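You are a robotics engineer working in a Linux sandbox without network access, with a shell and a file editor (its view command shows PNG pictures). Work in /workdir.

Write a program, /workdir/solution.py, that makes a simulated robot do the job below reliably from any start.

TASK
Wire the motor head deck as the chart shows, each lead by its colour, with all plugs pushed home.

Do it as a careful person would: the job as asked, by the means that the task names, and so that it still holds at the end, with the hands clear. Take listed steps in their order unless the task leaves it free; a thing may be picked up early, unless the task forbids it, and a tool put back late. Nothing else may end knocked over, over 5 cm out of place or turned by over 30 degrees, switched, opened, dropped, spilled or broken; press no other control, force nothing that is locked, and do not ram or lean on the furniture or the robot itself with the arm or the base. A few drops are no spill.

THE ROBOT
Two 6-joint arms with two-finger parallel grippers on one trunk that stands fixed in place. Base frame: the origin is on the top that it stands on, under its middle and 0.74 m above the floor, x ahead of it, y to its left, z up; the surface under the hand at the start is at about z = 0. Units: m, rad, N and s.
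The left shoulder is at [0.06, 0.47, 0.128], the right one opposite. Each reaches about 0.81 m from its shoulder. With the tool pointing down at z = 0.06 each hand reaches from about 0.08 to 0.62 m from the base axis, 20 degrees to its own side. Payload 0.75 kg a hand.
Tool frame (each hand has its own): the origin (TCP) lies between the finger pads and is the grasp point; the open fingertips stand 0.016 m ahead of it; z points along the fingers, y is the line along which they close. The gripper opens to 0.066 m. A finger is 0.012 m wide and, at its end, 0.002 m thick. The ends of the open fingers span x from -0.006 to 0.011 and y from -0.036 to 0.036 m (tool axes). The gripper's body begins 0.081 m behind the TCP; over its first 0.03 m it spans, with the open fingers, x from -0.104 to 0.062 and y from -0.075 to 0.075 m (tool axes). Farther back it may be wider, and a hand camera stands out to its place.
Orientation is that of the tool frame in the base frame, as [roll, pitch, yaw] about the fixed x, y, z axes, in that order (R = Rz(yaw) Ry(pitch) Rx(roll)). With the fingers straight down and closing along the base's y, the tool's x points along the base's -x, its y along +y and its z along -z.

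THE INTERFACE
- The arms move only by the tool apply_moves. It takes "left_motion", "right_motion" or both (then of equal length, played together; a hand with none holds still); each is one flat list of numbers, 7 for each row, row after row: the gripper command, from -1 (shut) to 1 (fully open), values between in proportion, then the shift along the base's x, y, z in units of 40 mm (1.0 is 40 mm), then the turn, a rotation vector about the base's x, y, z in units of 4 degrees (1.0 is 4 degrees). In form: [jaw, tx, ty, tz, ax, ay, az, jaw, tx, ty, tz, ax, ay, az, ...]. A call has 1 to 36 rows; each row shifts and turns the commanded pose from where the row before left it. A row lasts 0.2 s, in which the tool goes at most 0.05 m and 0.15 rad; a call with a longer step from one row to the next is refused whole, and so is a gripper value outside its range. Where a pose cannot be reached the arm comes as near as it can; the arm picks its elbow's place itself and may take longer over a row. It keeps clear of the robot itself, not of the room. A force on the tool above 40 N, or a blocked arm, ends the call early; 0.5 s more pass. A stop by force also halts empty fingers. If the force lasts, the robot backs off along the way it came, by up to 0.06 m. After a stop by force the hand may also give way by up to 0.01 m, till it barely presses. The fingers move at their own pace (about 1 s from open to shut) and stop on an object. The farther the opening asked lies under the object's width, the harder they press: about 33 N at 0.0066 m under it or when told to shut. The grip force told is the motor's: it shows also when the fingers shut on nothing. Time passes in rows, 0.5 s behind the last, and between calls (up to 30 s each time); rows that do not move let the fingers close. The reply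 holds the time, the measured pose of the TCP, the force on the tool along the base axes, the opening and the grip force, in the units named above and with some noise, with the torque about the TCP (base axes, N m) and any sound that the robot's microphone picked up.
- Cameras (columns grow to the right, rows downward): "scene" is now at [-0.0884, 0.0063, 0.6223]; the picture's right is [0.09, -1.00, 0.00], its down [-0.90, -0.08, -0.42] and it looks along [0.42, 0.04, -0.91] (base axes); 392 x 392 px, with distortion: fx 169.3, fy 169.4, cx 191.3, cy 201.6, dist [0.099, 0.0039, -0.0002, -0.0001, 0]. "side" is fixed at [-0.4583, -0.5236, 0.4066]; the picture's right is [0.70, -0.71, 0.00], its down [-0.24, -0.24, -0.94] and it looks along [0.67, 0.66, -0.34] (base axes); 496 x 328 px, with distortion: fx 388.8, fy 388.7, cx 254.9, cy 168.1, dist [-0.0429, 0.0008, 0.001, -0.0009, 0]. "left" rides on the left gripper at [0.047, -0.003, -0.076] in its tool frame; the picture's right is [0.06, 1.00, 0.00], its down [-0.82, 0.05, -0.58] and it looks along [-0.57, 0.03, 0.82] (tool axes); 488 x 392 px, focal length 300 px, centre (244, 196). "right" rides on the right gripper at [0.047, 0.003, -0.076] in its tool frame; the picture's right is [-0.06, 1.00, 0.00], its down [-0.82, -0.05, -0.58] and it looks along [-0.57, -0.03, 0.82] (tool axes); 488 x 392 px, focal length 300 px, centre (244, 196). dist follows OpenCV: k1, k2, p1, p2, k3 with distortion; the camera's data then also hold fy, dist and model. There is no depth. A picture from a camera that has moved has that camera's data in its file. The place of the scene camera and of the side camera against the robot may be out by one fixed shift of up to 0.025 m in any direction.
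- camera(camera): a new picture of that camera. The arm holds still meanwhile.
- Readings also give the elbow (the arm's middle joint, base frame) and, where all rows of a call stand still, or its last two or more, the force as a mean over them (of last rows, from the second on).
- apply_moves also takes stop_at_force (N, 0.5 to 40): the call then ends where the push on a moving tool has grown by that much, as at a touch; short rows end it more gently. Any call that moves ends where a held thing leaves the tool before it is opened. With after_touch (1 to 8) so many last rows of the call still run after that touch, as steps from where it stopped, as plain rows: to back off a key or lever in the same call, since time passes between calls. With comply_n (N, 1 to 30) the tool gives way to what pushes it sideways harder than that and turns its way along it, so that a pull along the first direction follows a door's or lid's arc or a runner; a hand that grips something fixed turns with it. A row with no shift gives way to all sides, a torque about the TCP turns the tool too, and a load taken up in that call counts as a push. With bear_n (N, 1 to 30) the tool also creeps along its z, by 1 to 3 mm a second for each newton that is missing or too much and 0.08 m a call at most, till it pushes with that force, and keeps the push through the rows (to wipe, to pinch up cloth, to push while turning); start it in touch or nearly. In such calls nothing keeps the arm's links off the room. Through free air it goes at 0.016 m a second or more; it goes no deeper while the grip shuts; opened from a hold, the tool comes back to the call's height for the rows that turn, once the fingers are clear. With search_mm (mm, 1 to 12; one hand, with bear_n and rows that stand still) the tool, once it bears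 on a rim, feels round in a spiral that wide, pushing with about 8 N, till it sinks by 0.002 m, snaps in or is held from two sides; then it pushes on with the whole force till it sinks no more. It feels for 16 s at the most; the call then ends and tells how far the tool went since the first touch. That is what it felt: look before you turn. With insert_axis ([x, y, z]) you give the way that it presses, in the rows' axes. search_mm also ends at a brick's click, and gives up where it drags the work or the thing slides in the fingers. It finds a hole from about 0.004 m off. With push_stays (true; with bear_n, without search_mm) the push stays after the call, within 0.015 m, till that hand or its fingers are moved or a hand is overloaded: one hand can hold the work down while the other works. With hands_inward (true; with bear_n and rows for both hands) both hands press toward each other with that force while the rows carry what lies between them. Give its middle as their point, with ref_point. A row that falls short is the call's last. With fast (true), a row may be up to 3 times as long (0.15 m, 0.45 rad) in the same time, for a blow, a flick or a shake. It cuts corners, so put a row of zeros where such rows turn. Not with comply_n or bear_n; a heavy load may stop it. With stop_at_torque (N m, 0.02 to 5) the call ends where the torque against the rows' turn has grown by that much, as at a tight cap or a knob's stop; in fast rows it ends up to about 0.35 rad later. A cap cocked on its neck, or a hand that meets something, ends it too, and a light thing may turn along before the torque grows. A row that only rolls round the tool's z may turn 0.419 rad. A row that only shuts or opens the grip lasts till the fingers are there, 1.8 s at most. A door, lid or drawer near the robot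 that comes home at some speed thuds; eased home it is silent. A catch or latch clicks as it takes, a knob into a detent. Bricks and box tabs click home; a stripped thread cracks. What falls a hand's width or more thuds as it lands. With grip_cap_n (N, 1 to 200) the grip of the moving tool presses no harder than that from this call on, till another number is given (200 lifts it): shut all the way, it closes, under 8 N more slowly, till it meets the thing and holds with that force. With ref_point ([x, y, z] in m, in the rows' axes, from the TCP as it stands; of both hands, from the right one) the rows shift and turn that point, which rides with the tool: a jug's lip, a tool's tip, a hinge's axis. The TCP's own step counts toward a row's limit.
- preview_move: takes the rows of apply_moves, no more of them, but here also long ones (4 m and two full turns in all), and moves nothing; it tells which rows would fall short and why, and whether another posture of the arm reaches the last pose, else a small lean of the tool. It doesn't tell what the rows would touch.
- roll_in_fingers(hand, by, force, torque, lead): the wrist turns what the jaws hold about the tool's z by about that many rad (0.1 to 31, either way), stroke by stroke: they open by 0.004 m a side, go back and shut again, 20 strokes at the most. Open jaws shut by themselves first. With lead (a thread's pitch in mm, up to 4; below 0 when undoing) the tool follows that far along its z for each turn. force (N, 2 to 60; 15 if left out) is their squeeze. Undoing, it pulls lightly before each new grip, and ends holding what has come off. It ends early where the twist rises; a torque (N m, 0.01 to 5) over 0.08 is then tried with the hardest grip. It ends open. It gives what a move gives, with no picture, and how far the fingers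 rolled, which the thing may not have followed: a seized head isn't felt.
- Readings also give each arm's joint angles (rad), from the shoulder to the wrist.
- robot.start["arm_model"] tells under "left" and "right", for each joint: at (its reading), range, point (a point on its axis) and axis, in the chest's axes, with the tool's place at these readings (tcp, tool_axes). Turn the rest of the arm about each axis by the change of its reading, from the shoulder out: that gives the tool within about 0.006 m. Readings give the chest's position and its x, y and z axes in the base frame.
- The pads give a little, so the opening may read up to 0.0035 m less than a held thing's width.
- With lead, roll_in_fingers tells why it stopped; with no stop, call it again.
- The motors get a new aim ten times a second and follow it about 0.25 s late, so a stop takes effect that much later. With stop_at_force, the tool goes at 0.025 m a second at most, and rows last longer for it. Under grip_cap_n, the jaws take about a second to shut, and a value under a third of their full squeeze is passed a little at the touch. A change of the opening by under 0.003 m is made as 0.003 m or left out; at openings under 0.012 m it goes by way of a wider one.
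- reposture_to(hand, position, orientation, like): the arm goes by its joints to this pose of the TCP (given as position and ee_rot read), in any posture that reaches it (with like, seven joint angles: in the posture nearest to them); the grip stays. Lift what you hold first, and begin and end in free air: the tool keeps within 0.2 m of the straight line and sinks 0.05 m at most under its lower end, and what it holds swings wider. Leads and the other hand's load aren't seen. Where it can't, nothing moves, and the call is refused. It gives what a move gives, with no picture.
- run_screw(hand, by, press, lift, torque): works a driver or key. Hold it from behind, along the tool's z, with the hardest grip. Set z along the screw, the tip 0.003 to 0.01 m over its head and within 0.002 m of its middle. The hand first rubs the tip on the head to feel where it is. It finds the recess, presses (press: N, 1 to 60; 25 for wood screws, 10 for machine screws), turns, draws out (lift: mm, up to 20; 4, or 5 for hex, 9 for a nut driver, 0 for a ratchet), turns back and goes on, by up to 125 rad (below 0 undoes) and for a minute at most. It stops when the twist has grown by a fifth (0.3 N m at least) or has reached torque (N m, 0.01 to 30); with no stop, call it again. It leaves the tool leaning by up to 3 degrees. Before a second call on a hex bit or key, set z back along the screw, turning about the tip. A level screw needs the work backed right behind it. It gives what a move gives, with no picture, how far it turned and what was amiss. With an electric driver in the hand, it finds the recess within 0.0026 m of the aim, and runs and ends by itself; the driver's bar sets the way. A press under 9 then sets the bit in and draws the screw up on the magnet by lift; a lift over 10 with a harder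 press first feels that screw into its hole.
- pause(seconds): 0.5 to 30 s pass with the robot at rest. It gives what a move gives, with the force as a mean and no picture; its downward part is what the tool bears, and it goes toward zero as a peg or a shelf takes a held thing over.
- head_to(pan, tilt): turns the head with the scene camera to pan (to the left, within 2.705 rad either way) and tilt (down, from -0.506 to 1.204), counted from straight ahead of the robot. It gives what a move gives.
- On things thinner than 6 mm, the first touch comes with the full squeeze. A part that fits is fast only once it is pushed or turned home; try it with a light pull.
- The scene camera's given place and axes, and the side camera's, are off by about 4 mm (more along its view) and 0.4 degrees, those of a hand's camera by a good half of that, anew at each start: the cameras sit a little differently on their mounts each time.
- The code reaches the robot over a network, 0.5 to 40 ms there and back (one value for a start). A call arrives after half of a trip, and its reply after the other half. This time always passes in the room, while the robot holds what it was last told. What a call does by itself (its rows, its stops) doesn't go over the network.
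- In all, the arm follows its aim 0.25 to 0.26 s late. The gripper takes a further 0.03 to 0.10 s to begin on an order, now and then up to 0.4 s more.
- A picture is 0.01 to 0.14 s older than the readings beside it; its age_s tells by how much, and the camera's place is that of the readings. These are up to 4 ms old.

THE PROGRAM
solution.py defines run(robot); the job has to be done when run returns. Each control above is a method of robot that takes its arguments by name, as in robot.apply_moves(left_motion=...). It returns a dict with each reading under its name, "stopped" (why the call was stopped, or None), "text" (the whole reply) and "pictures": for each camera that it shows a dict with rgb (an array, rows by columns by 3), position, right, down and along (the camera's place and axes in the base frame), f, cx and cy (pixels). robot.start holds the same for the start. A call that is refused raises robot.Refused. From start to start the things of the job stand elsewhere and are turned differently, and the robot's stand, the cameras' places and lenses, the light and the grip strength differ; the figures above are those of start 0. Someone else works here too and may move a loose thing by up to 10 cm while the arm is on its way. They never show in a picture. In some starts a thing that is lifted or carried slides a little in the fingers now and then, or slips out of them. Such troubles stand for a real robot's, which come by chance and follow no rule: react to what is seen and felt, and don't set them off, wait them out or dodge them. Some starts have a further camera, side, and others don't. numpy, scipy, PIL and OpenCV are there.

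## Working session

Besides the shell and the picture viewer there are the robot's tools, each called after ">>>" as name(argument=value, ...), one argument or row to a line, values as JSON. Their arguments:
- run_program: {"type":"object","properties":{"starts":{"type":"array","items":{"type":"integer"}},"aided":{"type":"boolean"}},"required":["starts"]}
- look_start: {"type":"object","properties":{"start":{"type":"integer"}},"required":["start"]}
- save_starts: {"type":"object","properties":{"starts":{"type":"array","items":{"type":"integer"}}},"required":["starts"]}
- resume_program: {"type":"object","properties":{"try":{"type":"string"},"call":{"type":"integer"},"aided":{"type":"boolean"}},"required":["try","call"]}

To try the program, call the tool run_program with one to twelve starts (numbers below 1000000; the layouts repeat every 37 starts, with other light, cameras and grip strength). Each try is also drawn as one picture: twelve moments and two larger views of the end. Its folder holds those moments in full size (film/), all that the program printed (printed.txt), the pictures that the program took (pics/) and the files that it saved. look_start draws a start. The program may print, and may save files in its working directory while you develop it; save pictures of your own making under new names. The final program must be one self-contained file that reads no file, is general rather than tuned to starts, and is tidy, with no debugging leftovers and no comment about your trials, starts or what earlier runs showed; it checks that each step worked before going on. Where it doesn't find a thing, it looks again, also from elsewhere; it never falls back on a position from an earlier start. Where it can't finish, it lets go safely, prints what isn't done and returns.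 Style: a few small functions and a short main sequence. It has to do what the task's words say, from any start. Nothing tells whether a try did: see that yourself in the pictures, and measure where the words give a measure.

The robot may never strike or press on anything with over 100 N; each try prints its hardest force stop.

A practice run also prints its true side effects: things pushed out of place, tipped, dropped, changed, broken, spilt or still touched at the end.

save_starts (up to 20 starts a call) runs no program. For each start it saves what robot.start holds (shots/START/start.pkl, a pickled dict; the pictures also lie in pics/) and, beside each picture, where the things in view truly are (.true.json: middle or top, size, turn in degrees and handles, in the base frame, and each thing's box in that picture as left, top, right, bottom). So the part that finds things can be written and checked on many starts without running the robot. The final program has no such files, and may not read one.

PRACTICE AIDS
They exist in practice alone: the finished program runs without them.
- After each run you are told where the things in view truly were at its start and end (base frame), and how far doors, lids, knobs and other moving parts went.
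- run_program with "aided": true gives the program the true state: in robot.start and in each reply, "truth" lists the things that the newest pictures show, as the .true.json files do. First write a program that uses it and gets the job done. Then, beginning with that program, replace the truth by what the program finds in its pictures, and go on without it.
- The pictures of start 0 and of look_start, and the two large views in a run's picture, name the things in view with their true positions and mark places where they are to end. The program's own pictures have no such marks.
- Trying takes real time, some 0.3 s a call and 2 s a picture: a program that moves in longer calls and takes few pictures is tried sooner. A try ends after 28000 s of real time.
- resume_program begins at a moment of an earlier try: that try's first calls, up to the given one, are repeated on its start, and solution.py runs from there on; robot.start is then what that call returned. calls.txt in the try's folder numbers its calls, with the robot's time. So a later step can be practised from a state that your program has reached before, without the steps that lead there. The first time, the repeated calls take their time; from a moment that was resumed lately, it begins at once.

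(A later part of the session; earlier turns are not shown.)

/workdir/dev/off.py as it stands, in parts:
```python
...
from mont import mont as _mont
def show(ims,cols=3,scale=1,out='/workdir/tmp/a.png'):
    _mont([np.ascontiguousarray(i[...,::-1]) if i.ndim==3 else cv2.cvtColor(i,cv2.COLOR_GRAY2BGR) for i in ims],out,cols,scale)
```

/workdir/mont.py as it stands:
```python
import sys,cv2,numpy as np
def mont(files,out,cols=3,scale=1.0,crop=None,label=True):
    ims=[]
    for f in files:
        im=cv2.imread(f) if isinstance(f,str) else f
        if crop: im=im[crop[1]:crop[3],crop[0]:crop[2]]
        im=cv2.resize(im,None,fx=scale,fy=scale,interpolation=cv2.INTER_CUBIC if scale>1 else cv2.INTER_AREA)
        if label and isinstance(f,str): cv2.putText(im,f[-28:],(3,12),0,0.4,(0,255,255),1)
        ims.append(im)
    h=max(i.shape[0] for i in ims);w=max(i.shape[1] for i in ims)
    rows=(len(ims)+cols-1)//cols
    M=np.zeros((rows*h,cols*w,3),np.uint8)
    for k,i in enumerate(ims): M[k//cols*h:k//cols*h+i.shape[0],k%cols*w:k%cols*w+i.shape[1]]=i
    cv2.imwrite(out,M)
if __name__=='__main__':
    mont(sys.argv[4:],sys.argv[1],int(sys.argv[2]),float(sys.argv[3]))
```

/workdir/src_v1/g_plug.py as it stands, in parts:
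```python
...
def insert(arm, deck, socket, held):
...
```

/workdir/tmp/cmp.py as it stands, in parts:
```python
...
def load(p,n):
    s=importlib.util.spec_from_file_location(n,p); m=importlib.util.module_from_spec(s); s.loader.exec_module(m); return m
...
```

>>> run_program(
  starts=[24,25,26,27,28],
  aided=false,
)

```text
start 24: the program ran to its end; ended at 1480 s after 1108 calls; force stops 1, the hardest at 49 N; side effects: none; picture: runs/045_start24/film.png
truly, at the start (base frame, m): brown lead middle [0.191, 0.181, 0.003]; brown bullet plug middle [0.113, 0.157, 0.006], turned -93.0 degrees; brown bullet plug middle [0.131, 0.122, 0.006], turned -90.0 degrees; black lead middle [0.16, -0.099, 0.002]; black bullet plug middle [0.062, -0.122, 0.006], turned -62.0 degrees; black bullet plug middle [0.096, -0.142, 0.006], turned -62.0 degrees; blue lead middle [0.271, 0.369, 0.002]; blue bullet plug middle [0.164, 0.349, 0.006], turned -71.0 degrees; blue bullet plug middle [0.194, 0.323, 0.006], turned -71.0 degrees; green lead middle [0.301, 0.446, 0.002]; green bullet plug middle [0.202, 0.456, 0.006], turned -87.0 degrees; green bullet plug middle [0.224, 0.424, 0.006], turned -87.0 degrees; red lead middle [0.212, -0.179, 0.002]; red bullet plug middle [0.107, -0.209, 0.006], turned -66.0 degrees; red bullet plug middle [0.139, -0.232, 0.006], turned -66.0 degrees; white lead middle [0.318, -0.337, 0.002]
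truly, at the end (base frame, m): brown lead middle [0.23, 0.215, 0.02]; brown bullet plug middle [0.259, 0.282, 0.007], turned 152.0 degrees; brown bullet plug middle [0.185, 0.175, 0.021], turned 148.0 degrees; black lead middle [0.221, -0.007, 0.055]; black bullet plug middle [0.188, 0.033, 0.054], turned 125.0 degrees; black bullet plug middle [0.258, -0.005, 0.05], turned -54.0 degrees; blue lead middle [0.244, 0.032, 0.055]; blue bullet plug middle [0.248, 0.122, 0.05], turned 128.0 degrees; blue bullet plug middle [0.258, -0.039, 0.05], turned -43.0 degrees; green lead middle [0.292, 0.148, 0.079]; green bullet plug middle [0.248, 0.09, 0.05], turned -159.0 degrees; green bullet plug middle [0.32, 0.138, 0.064], turned -81.0 degrees; red lead middle [0.324, 0.037, 0.078]; red bullet plug middle [0.32, 0.106, 0.064], turned -164.0 degrees; red bullet plug middle [0.304, -0.005, 0.05], turned -78.0 degrees; white lead middle [0.306, 0.052, 0.078]
The brown lead needs another try: the left arm was stopped on its way.
The brown lead needs another try: the left arm was stopped on its way.
The brown lead needs another try: the left arm was stopped on its way.
The brown lead needs another try: the hand could not get over it.
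The brown lead needs another try: the left arm was stopped on its way.
The brown lead needs another try: it is no longer where it was.
The brown lead needs another try: the left arm was stopped on its way.
The brown lead needs another try: the fingers did not get it alone.
The brown lead needs another try: the plug was not made out in the fingers.
The green lead needs another try: the fingers may have caught a cord with the plug.
The brown lead needs another try: the left arm was stopped on its way.
The brown lead needs another try: it is no longer where it was.
The brown lead needs another try: the fingers did not get it alone.
The brown lead needs another try: it is no longer where it was.
The brown lead needs another try: the hand could not get over it.
The brown lead needs another try: it is no longer where it was.
The brown lead needs another try: the fingers did not get it alone.
The brown lead needs another try: it is no longer where it was.
The brown lead needs another try: the hand could not get over it.
The brown lead needs another try: the hand could not get over it.
The brown lead needs another try: the fingers did not get it alone.
The brown lead needs another try: the hand could not get over it.
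The brown lead needs another try: the hand could not get over it.
The brown lead needs another try: the hand could not get over it.
The brown lead needs another try: the fingers did not get it alone.
The brown lead needs another try: the hand could not get over it.
The brown lead needs another try: it is no longer where it was.
The brown lead needs another try: the hand could not get over it.
Not done: no plug is home in MAINS L, SWITCH IN.

start 25: the program ran to its end; ended at 948 s after 663 calls; force stops 0; side effects: none; picture: runs/045_start25/film.png
truly, at the start (base frame, m): brown lead middle [0.256, 0.213, 0.002]; brown bullet plug middle [0.161, 0.185, 0.006], turned -65.0 degrees; brown bullet plug middle [0.194, 0.163, 0.006], turned -65.0 degrees; black lead middle [0.261, -0.206, 0.012]; black bullet plug middle [0.176, -0.248, 0.006], turned -56.0 degrees; black bullet plug middle [0.212, -0.265, 0.006], turned -56.0 degrees; blue lead middle [0.167, 0.182, 0.004]; blue bullet plug middle [0.062, 0.201, 0.006], turned -96.0 degrees; blue bullet plug middle [0.079, 0.165, 0.006], turned -96.0 degrees; green lead middle [0.238, 0.294, 0.002]; green bullet plug middle [0.164, 0.36, 0.006], turned -123.0 degrees; green bullet plug middle [0.163, 0.32, 0.006], turned -123.0 degrees; red lead middle [0.254, -0.322, 0.002]; red bullet plug middle [0.145, -0.331, 0.006], turned -77.0 degrees; red bullet plug middle [0.172, -0.359, 0.006], turned -77.0 degrees; white lead middle [0.3, -0.394, 0.002]
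truly, at the end (base frame, m): brown lead middle [0.168, 0.021, 0.056]; brown bullet plug middle [0.138, -0.033, 0.054], turned 128.0 degrees; brown bullet plug middle [0.198, 0.054, 0.05], turned -132.0 degrees; black lead middle [0.175, -0.105, 0.058]; black bullet plug middle [0.138, -0.067, 0.054], turned 120.0 degrees; black bullet plug middle [0.208, -0.105, 0.05], turned 49.0 degrees; blue lead middle [0.206, -0.052, 0.061]; blue bullet plug middle [0.208, -0.139, 0.05], turned 143.0 degrees; blue bullet plug middle [0.198, 0.022, 0.05], turned -84.0 degrees; green lead middle [0.251, 0.048, 0.098]; green bullet plug middle [0.198, -0.01, 0.05], turned -149.0 degrees; green bullet plug middle [0.27, 0.038, 0.064], turned -104.0 degrees; red lead middle [0.254, -0.056, 0.082]; red bullet plug middle [0.254, -0.105, 0.05], turned 63.0 degrees; red bullet plug middle [0.27, 0.006, 0.064], turned 86.0 degrees; white lead middle [0.284, -0.04, 0.082]
The brown lead needs another try: the fingers may have caught a cord with the plug.
The brown lead needs another try: the fingers may have caught a cord with the plug.
Done: every plug has snapped home as the chart shows.

start 26: the program ran to its end; ended at 1056 s after 789 calls; force stops 0; side effects: none; picture: runs/045_start26/film.png
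truly, at the start (base frame, m): brown lead middle [0.277, 0.217, 0.002]; brown bullet plug middle [0.196, 0.245, 0.006], turned -123.0 degrees; brown bullet plug middle [0.195, 0.206, 0.006], turned -123.0 degrees; black lead middle [0.305, -0.13, 0.002]; black bullet plug middle [0.213, -0.093, 0.006], turned -103.0 degrees; black bullet plug middle [0.225, -0.13, 0.006], turned -103.0 degrees; blue lead middle [0.178, 0.256, 0.002]; blue bullet plug middle [0.075, 0.292, 0.006], turned -101.0 degrees; blue bullet plug middle [0.088, 0.255, 0.006], turned -101.0 degrees; green lead middle [0.283, 0.419, 0.002]; green bullet plug middle [0.186, 0.439, 0.006], turned -93.0 degrees; green bullet plug middle [0.205, 0.404, 0.006], turned -93.0 degrees; red lead middle [0.214, -0.142, 0.003]; red bullet plug middle [0.108, -0.115, 0.006], turned -74.0 degrees; red bullet plug middle [0.136, -0.142, 0.006], turned -74.0 degrees; white lead middle [0.254, -0.202, 0.002]
truly, at the end (base frame, m): brown lead middle [0.222, 0.086, 0.063]; brown bullet plug middle [0.188, 0.067, 0.054], turned -102.0 degrees; brown bullet plug middle [0.248, 0.154, 0.05], turned -117.0 degrees; black lead middle [0.207, -0.02, 0.089]; black bullet plug middle [0.188, 0.033, 0.054], turned -52.0 degrees; black bullet plug middle [0.258, -0.005, 0.05], turned -148.0 degrees; blue lead middle [0.226, 0.009, 0.067]; blue bullet plug middle [0.248, 0.122, 0.05], turned -92.0 degrees; blue bullet plug middle [0.258, -0.039, 0.05], turned 1.0 degrees; green lead middle [0.296, 0.15, 0.091]; green bullet plug middle [0.248, 0.09, 0.05], turned -163.0 degrees; green bullet plug middle [0.32, 0.138, 0.064], turned -102.0 degrees; red lead middle [0.3, 0.045, 0.065]; red bullet plug middle [0.304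, -0.005, 0.05], turned -106.0 degrees; red bullet plug middle [0.32, 0.106, 0.064], turned -45.0 degrees; white lead middle [0.311, 0.034, 0.062]
The black lead needs another try: the fingers may have caught a cord with the plug.
The black lead needs another try: the fingers may have caught a cord with the plug.
Done: every plug has snapped home as the chart shows.

start 27: the program ran to its end; ended at 884 s after 656 calls; force stops 0; side effects: none; picture: runs/045_start27/film.png
truly, at the start (base frame, m): brown lead middle [0.268, 0.219, 0.002]; brown bullet plug middle [0.175, 0.239, 0.006], turned -104.0 degrees; brown bullet plug middle [0.187, 0.201, 0.006], turned -104.0 degrees; black lead middle [0.315, -0.125, 0.002]; black bullet plug middle [0.22, -0.154, 0.006], turned -53.0 degrees; black bullet plug middle [0.256, -0.169, 0.006], turned -53.0 degrees; blue lead middle [0.175, 0.337, 0.002]; blue bullet plug middle [0.077, 0.289, 0.006], turned -56.0 degrees; blue bullet plug middle [0.113, 0.272, 0.006], turned -56.0 degrees; green lead middle [0.356, 0.415, 0.002]; green bullet plug middle [0.257, 0.417, 0.006], turned -82.0 degrees; green bullet plug middle [0.281, 0.386, 0.006], turned -82.0 degrees; red lead middle [0.19, -0.222, 0.002]; red bullet plug middle [0.114, -0.143, 0.006], turned -128.0 degrees; red bullet plug middle [0.109, -0.182, 0.006], turned -128.0 degrees; white lead middle [0.263, -0.303, 0.002]
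truly, at the end (base frame, m): brown lead middle [0.218, 0.096, 0.063]; brown bullet plug middle [0.248, 0.154, 0.05], turned -88.0 degrees; brown bullet plug middle [0.188, 0.067, 0.054], turned 78.0 degrees; black lead middle [0.214, -0.011, 0.053]; black bullet plug middle [0.188, 0.033, 0.054], turned 126.0 degrees; black bullet plug middle [0.258, -0.005, 0.05], turned -72.0 degrees; blue lead middle [0.26, 0.039, 0.081]; blue bullet plug middle [0.258, -0.039, 0.05], turned 92.0 degrees; blue bullet plug middle [0.248, 0.122, 0.05], turned -90.0 degrees; green lead middle [0.309, 0.081, 0.108]; green bullet plug middle [0.248, 0.09, 0.05], turned 166.0 degrees; green bullet plug middle [0.32, 0.138, 0.064], turned -101.0 degrees; red lead middle [0.291, 0.066, 0.08]; red bullet plug middle [0.32, 0.106, 0.064], turned 105.0 degrees; red bullet plug middle [0.304, -0.005, 0.05], turned -66.0 degrees; white lead middle [0.292, 0.047, 0.075]
The blue lead needs another try: the plug does not sit in the fingers as needed.
Done: every plug has snapped home as the chart shows.

start 28: the program ran to its end; ended at 965 s after 718 calls; force stops 1, the hardest at 41 N; side effects: none; picture: runs/045_start28/film.png
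truly, at the start (base frame, m): brown lead middle [0.443, 0.35, 0.002]; brown bullet plug middle [0.345, 0.355, 0.006], turned -84.0 degrees; brown bullet plug middle [0.368, 0.324, 0.006], turned -84.0 degrees; black lead middle [0.233, -0.097, 0.002]; black bullet plug middle [0.156, -0.035, 0.006], turned -120.0 degrees; black bullet plug middle [0.156, -0.074, 0.006], turned -120.0 degrees; blue lead middle [0.286, 0.299, 0.002]; blue bullet plug middle [0.191, 0.352, 0.006], turned -111.0 degrees; blue bullet plug middle [0.197, 0.313, 0.006], turned -111.0 degrees; green lead middle [0.453, 0.45, 0.002]; green bullet plug middle [0.356, 0.471, 0.006], turned -93.0 degrees; green bullet plug middle [0.374, 0.436, 0.006], turned -93.0 degrees; red lead middle [0.344, -0.178, 0.002]; red bullet plug middle [0.237, -0.155, 0.006], turned -94.0 degrees; red bullet plug middle [0.255, -0.19, 0.006], turned -94.0 degrees; white lead middle [0.301, -0.322, 0.002]
truly, at the end (base frame, m): brown lead middle [0.3, 0.13, 0.082]; brown bullet plug middle [0.238, 0.117, 0.054], turned -139.0 degrees; brown bullet plug middle [0.298, 0.204, 0.05], turned -89.0 degrees; black lead middle [0.292, 0.069, 0.071]; black bullet plug middle [0.238, 0.083, 0.054], turned -56.0 degrees; black bullet plug middle [0.308, 0.045, 0.05], turned -106.0 degrees; blue lead middle [0.329, 0.087, 0.055]; blue bullet plug middle [0.308, 0.011, 0.05], turned -126.0 degrees; blue bullet plug middle [0.298, 0.172, 0.05], turned -82.0 degrees; green lead middle [0.316, 0.139, 0.089]; green bullet plug middle [0.37, 0.188, 0.064], turned -102.0 degrees; green bullet plug middle [0.298, 0.14, 0.05], turned -4.0 degrees; red lead middle [0.379, 0.146, 0.082]; red bullet plug middle [0.354, 0.045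, 0.05], turned -76.0 degrees; red bullet plug middle [0.37, 0.156, 0.064], turned -13.0 degrees; white lead middle [0.386, 0.108, 0.082]
Done: every plug has snapped home as the chart shows.
```

```bash
cd /workdir; ls runs/045_start24; head -5 runs/045_start24/calls.txt | cut -c1-300; grep -n -i -e stop -e reach -e block runs/045_start24/calls.txt | cut -c1-300 | head -30; grep -n -i -e stop -e reach -e block runs/045_start28/calls.txt | cut -c1-300 | head; ls runs/045_start24/pics | wc -l; cat runs/045_start24/pics/$(ls runs/045_start24/pics | grep json | sed -n 30p)
```

```text
calls.txt
film
film.png
pics
printed.txt
solution.py
1 2.4 s apply_moves
2 4.7 s apply_moves
3 5.8 s head_to
4 5.8 s camera
5 8.3 s apply_moves
494
{"position": [0.3022, -0.1422, 0.2825], "right": [0.0069, 0.9998, -0.018], "down": [0.9878, -0.004, 0.1553], "along": [0.1551, -0.0188, -0.9877], "f": 300.4, "cx": 244.0, "cy": 196.0, "age_s": 0.031}
```

View /workdir/runs/045_start24/film.png

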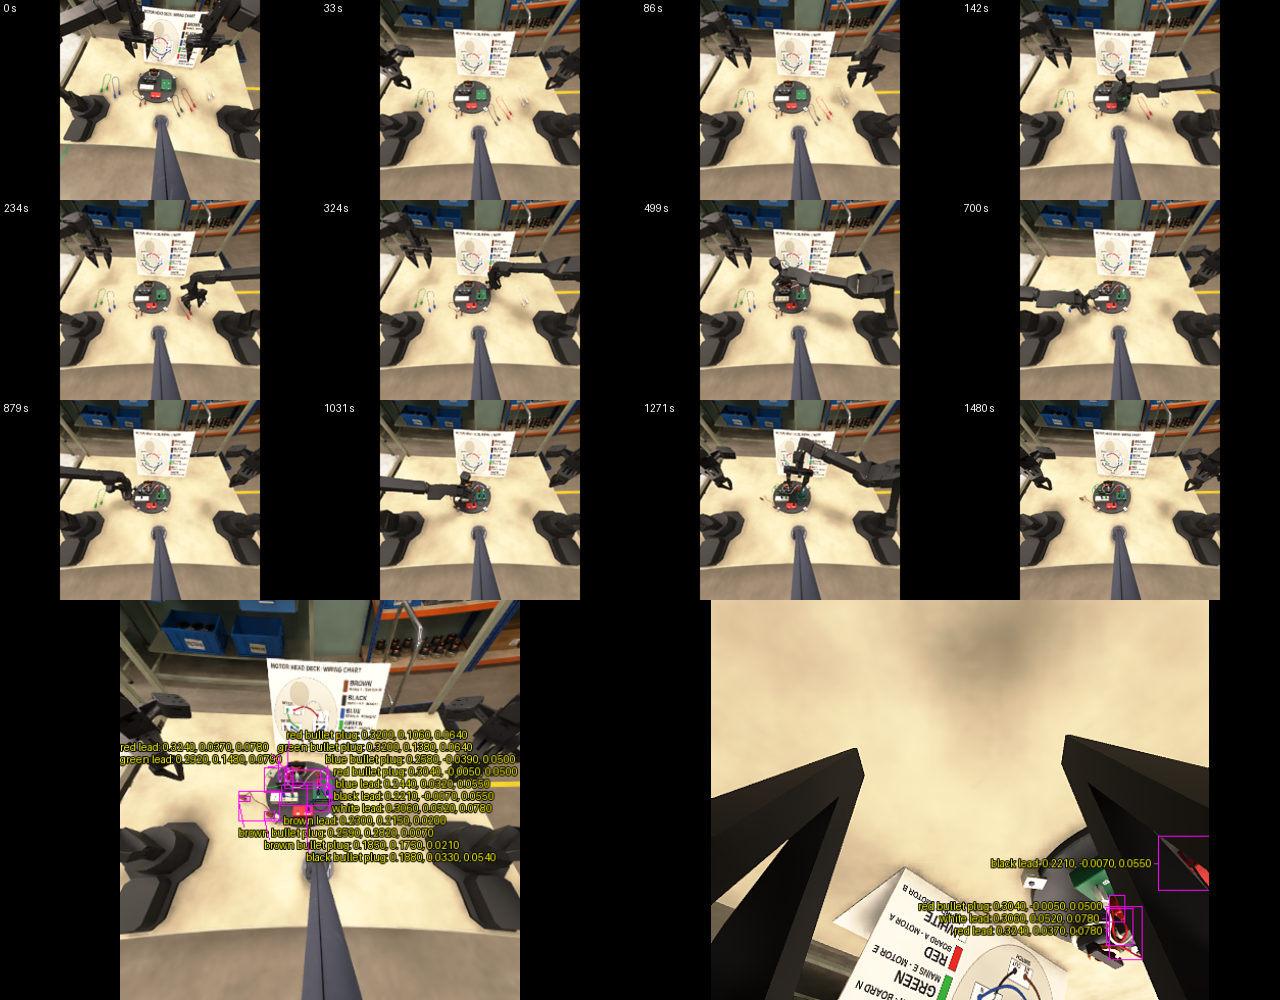

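```bash
cd /workdir; cat > dev/pm.py <<'EOF'
# pm.py RUN FROM TO [cols] [scale]: the pictures of a try between two calls
import sys,glob,cv2,json,numpy as np
sys.path.insert(0,'/workdir')
from mont import mont
run=sys.argv[1]; T={int(l.split()[0]):l.split()[1] for l in open(f'/workdir/runs/{run}/calls.txt')}
sel=(lambda n:n in map(int,sys.argv[2].split(','))) if ',' in sys.argv[2] else (lambda n:int(sys.argv[2])<=n<=int(sys.argv[3]))
ims=[]
for f in sorted(glob.glob(f'/workdir/runs/{run}/pics/*.png'),key=lambda f:int(f.split('/')[-1].split('_')[0])):
    n=int(f.split('/')[-1].split('_')[0])
    if sel(n):
        im=cv2.imread(f); j=json.load(open(f[:-3]+'json'))
        cv2.putText(im,f"#{n} {T.get(n)}s",(4,385),0,0.8,(255,0,255),2); ims.append(im); print(n,T.get(n),f.split('_')[-1][:-4],j['position'])
mont(ims,'/workdir/tmp/a.png',int(sys.argv[4]) if len(sys.argv)>4 else 5,float(sys.argv[5]) if len(sys.argv)>5 else 0.6)
EOF
ls runs/045_start24/pics | grep left.png | sort -n | tr '\n' ' ' | cut -c1-1200; awk '$2>520 && $2<700' runs/045_start24/calls.txt | awk '{printf "%s:%s:%s ", $1,$2,substr($4,1,3)}'
```

```text
000_left.png 007_left.png 009_left.png 012_left.png 015_left.png 017_left.png 020_left.png 022_left.png 024_left.png 049_left.png 051_left.png 054_left.png 056_left.png 058_left.png 061_left.png 063_left.png 065_left.png 426_left.png 428_left.png 432_left.png 444_left.png 447_left.png 449_left.png 451_left.png 456_left.png 458_left.png 462_left.png 475_left.png 477_left.png 481_left.png 492_left.png 496_left.png 499_left.png 503_left.png 508_left.png 510_left.png 514_left.png 526_left.png 528_left.png 530_left.png 536_left.png 541_left.png 543_left.png 548_left.png 563_left.png 565_left.png 567_left.png 569_left.png 576_left.png 581_left.png 591_left.png 595_left.png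 607_left.png 609_left.png 611_left.png 613_left.png 619_left.png 623_left.png 646_left.png 648_left.png 650_left.png 658_left.png 666_left.png 675_left.png 679_left.png 694_left.png 696_left.png 702_left.png 709_left.png 718_left.png 722_left.png 735_left.png 737_left.png 744_left.png 751_left.png 761_left.png 765_left.png 775_left.png 779_left.png 791_left.png 793_left.png 795_left.png 797_left.png 803_left.png 817_left.png 827_left.png 829_left.png 837_left.png 839_left.png 841_left.png 843_left.png 846_left.png 848_
369:520.2:app 370:521.0:app 371:521.9:app 372:522.6:app 373:522.6:cam 374:523.3:app 375:524.1:app 376:524.8:app 377:525.7:app 378:526.6:app 379:528.0:app 380:528.7:app 381:529.4:app 382:532.6:app 383:534.3:app 384:534.3:cam 385:536.6:app 386:536.6:cam 387:537.0:pre 388:537.0:pre 389:538.5:app 390:538.5:cam 391:538.7:pre 392:539.9:app 393:540.9:app 394:542.2:app 395:542.9:app 396:547.2:app 397:548.1:app 398:549.4:app 399:551.3:app 400:552.0:app 401:553.1:app 402:553.2:cam 403:554.1:app 404:554.1:cam 405:555.4:app 406:555.4:cam 407:556.7:app 408:556.8:cam 409:559.4:app 410:560.5:app 411:561.6:app 412:565.0:app 413:565.0:cam 414:567.2:app 415:567.3:cam 416:567.6:pre 417:567.6:pre 418:569.2:app 419:569.2:cam 420:569.4:pre 421:570.5:app 422:571.2:app 423:572.4:app 424:573.7:app 425:574.4:app 426:577.2:app 427:578.3:app 428:579.4:app 429:580.6:app 430:583.3:app 431:583.3:cam 432:585.6:app 433:585.6:cam 434:585.9:pre 435:586.0:pre 436:587.5:app 437:587.5:cam 438:587.7:pre 439:588.8:app 440:590.0:app 441:591.3:app 442:592.0:app 443:595.1:app 444:596.2:app 445:597.3:app 446:598.5:app 447:601.8:app 448:601.8:cam 449:602.3:pre 450:602.3:pre 451:607.0:app 452:607.0:cam 453:607.2:pre 454:612.9:app 455:612.9:cam 456:613.1:pre 457:619.0:app 458:619.1:cam 459:619.2:pre 460:620.8:app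 461:621.7:app 462:626.2:app 463:626.2:cam 464:628.5:app 465:628.6:cam 466:628.9:pre 467:628.9:pre 468:630.5:app 469:630.5:cam 470:630.7:pre 471:631.8:app 472:632.5:app 473:633.5:app 474:634.8:app 475:635.5:app 476:639.5:app 477:640.8:app 478:641.9:app 479:643.0:app 480:647.2:app 481:647.2:cam 482:649.5:app 483:649.5:cam 484:651.1:app 485:651.1:cam 486:651.5:pre 487:651.5:pre 488:659.5:app 489:662.2:app 490:662.2:cam 491:663.5:app 492:664.4:app 493:672.2:app 494:674.3:app 495:674.3:cam 496:676.6:app 497:676.6:cam 498:677.0:pre 499:677.0:pre 500:684.8:app 501:687.1:app 502:687.1:cam 503:687.3:pre 504:688.5:app 505:689.4:app 506:691.1:app 507:692.0:app 508:699.9:app 
```

```bash
cd /workdir; cat > dev/pm.py <<'EOF'
# pm.py RUN FROM TO [cols] [scale]: the pictures of a try between two calls (or a list a,b,c)
import sys,glob,cv2,json,numpy as np
sys.path.insert(0,'/workdir')
from mont import mont
run=sys.argv[1]; C=[(int(l.split()[0]),l.split()[1]) for l in open(f'/workdir/runs/{run}/calls.txt') if l.split()[-1]=='camera']
sel=(lambda n:n in map(int,sys.argv[2].strip(',').split(','))) if ',' in sys.argv[2] else (lambda n:int(sys.argv[2])<=n<=int(sys.argv[3]))
ims=[]
F=[f for f in sorted(glob.glob(f'/workdir/runs/{run}/pics/*.png'),key=lambda f:int(f.split('/')[-1].split('_')[0])) if '/000_' not in f]
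assert len(F)==len(C),(len(F),len(C))
for f,(n,t) in zip(F,C):
    if sel(n):
        im=cv2.imread(f); j=json.load(open(f[:-3]+'json'))
        cv2.putText(im,f"#{n} {t}s",(4,385),0,0.8,(255,0,255),2); ims.append(im); print(n,t,f.split('/')[-1][:-4],j['position'],end='; ')
mont(ims,'/workdir/tmp/a.png',int(sys.argv[4]) if len(sys.argv)>4 else 5,float(sys.argv[5]) if len(sys.argv)>5 else 0.6)
EOF
python3 dev/pm.py 045_start24 410 530 5 0.6
```

```text
413 565.0 456_left [0.2644, 0.2562, 0.2794]; 415 567.3 458_left [0.1158, 0.1523, 0.2804]; 419 569.2 462_left [0.1272, 0.1191, 0.1692]; 431 583.3 475_left [0.2647, 0.2577, 0.2811]; 433 585.6 477_left [0.134, 0.1197, 0.2794]; 437 587.5 481_left [0.1243, 0.1248, 0.1714]; 448 601.8 492_left [0.264, 0.2559, 0.2799]; 452 607.0 496_left [0.2027, 0.2507, 0.1628]; 455 612.9 499_left [0.2103, 0.2143, 0.175]; 458 619.1 503_left [0.2083, 0.251, 0.1607]; 463 626.2 508_left [0.2645, 0.2569, 0.2814]; 465 628.6 510_left [0.1302, 0.1319, 0.2791]; 469 630.5 514_left [0.1151, 0.1413, 0.1704]; 481 647.2 526_left [0.2634, 0.2568, 0.2792]; 483 649.5 528_left [0.1233, 0.1374, 0.2822]; 485 651.1 530_left [0.0695, 0.2127, 0.2774]; 490 662.2 536_left [0.1345, 0.2031, 0.1787]; 495 674.3 541_left [0.2632, 0.2581, 0.2766]; 497 676.6 543_left [0.0841, 0.2182, 0.2837]; 502 687.1 548_left [0.1316, 0.2035, 0.1749]; 516 715.0 563_left [0.2626, 0.1828, 0.1479]; 518 716.0 565_left [0.2374, 0.1952, 0.1483]; 520 717.3 567_left [0.266, 0.2184, 0.1476]; 522 718.7 569_left [0.2324, 0.1709, 0.1464]; 529 734.2 576_left [0.263, 0.2574, 0.28]; 
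```

View /workdir/tmp/a.png

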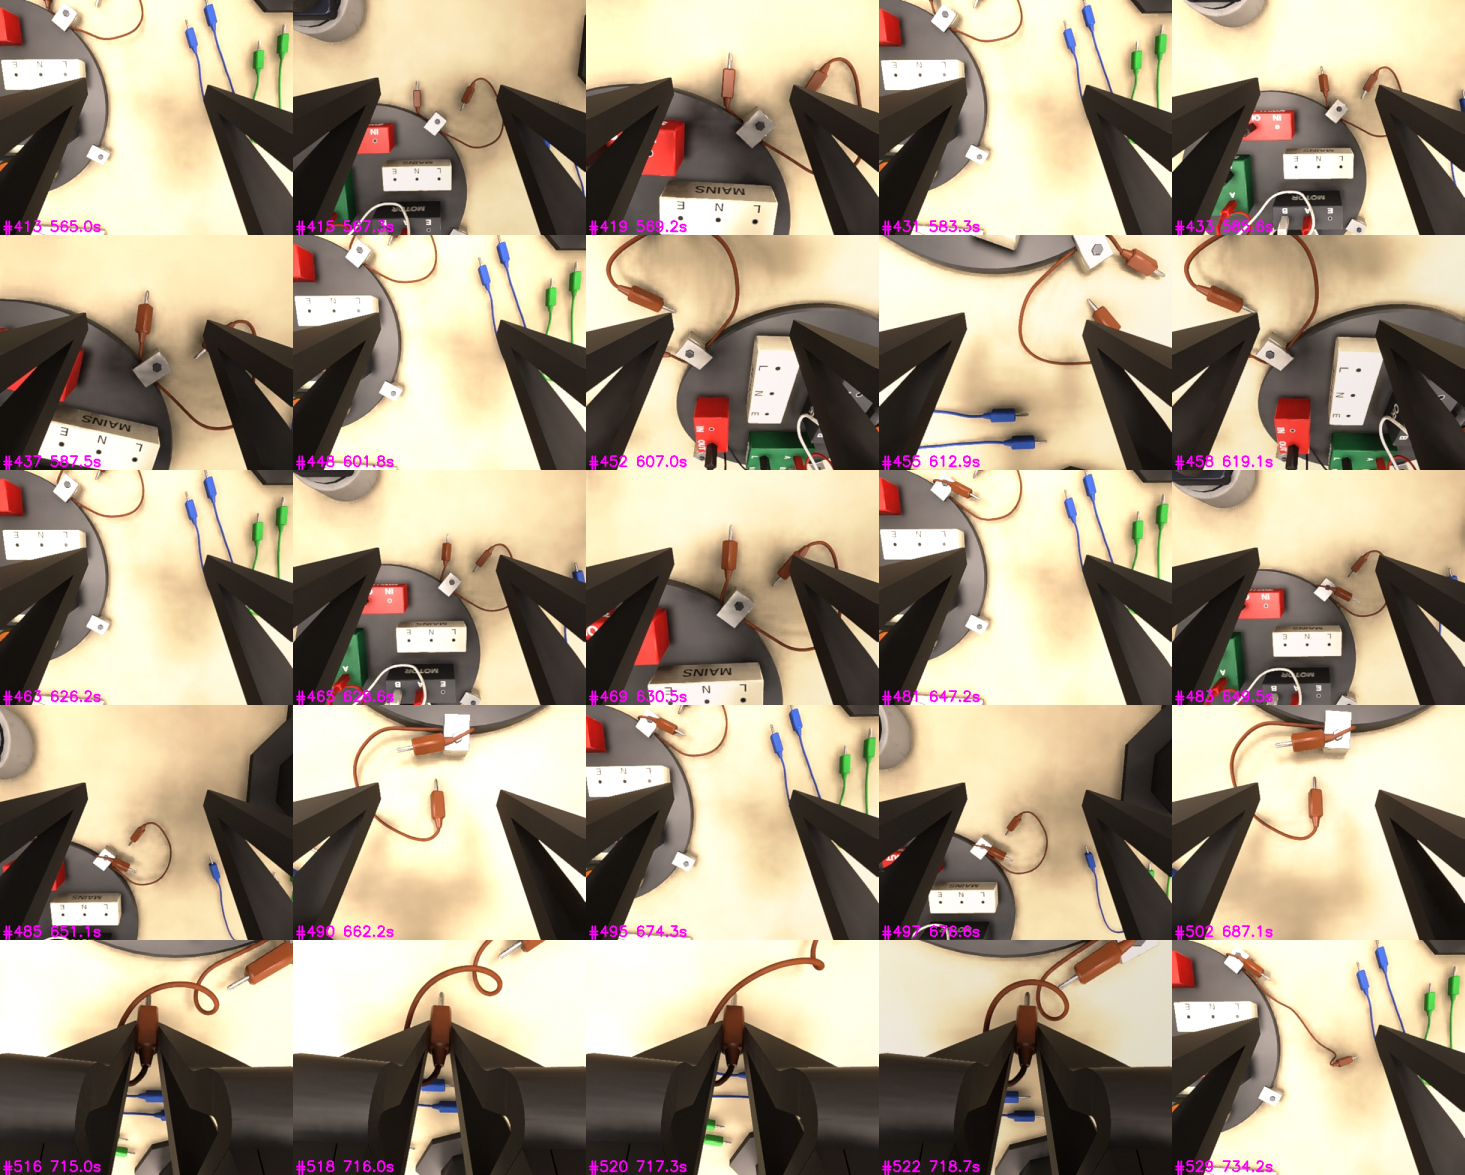

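```bash
cd /workdir; python3 dev/pm.py 045_start24 42,44,46,48,50,52,54,56,384,386,390,402,404,406,408 0 3 1.0
```

```text
42 64.6 051_left [0.2596, 0.0419, 0.3223]; 44 67.7 054_left [0.302, 0.2353, 0.2796]; 46 70.0 056_left [0.0676, 0.2115, 0.2811]; 48 71.6 058_left [0.0879, 0.2781, 0.2782]; 50 73.4 061_left [0.2422, 0.3277, 0.2788]; 52 75.2 063_left [0.2525, 0.4575, 0.2843]; 54 77.0 065_left [0.3912, 0.3529, 0.2784]; 56 79.5 068_right [0.3022, -0.1422, 0.2825]; 384 534.3 426_left [0.2652, 0.2573, 0.2831]; 386 536.6 428_left [0.1156, 0.1518, 0.2799]; 390 538.5 432_left [0.1105, 0.1543, 0.1709]; 402 553.2 444_left [0.2627, 0.1814, 0.1479]; 404 554.1 447_left [0.2387, 0.1929, 0.1493]; 406 555.4 449_left [0.2673, 0.22, 0.1469]; 408 556.8 451_left [0.2306, 0.1698, 0.1475]; 
```

View /workdir/tmp/a.png

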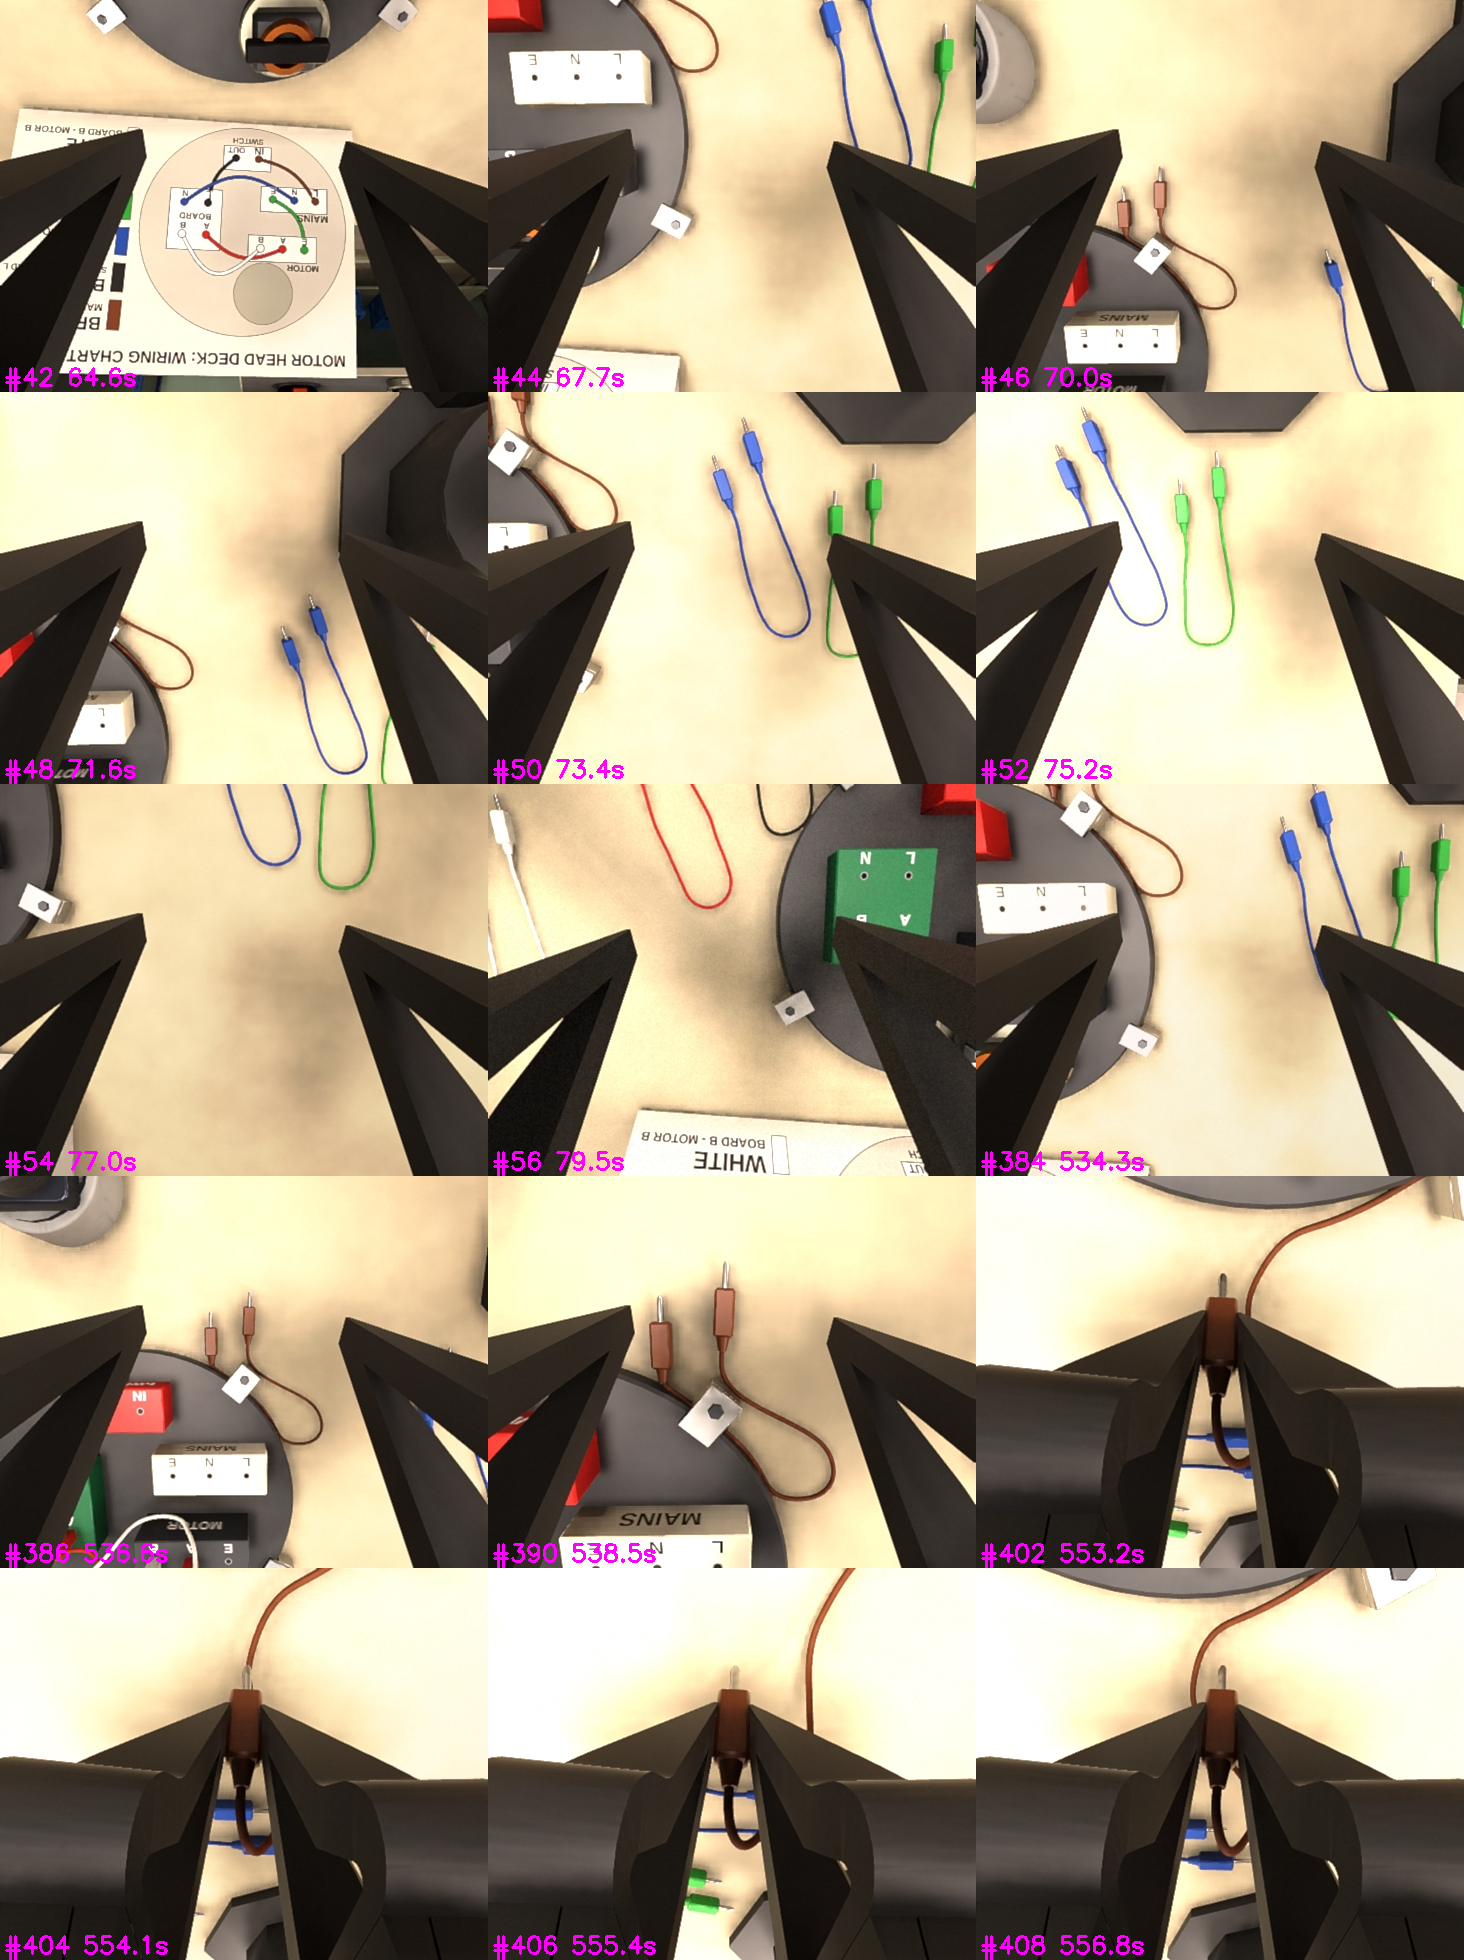

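```bash
cd /workdir; python3 - <<'EOF'
import cv2,glob,numpy as np,sys
sys.path.insert(0,'.')
from mont import mont
P='runs/045_start24/pics/'
def crop(n,x,y,w=120,h=100,s=4):
    im=cv2.imread(P+n+'.png'); x=min(max(x-w//2,0),im.shape[1]-w); y=min(max(y-h//2,0),im.shape[0]-h)
    c=cv2.resize(im[y:y+h,x:x+w],None,fx=s,fy=s,interpolation=cv2.INTER_CUBIC); cv2.putText(c,n,(4,20),0,0.7,(255,0,255),2); return c
ims=[crop('432_left',225,235),crop('462_left',285,210),crop('481_left',250,222),crop('496_left',178,196),crop('536_left',270,45),crop('548_left',270,45),crop('065_left',45,120),crop('061_left',25,60),crop('451_left',430,30)]
mont(ims,'tmp/a.png',3,1)
EOF
ls runs/045_start24/pics | grep side
```

```text
000_side.json
000_side.png
```

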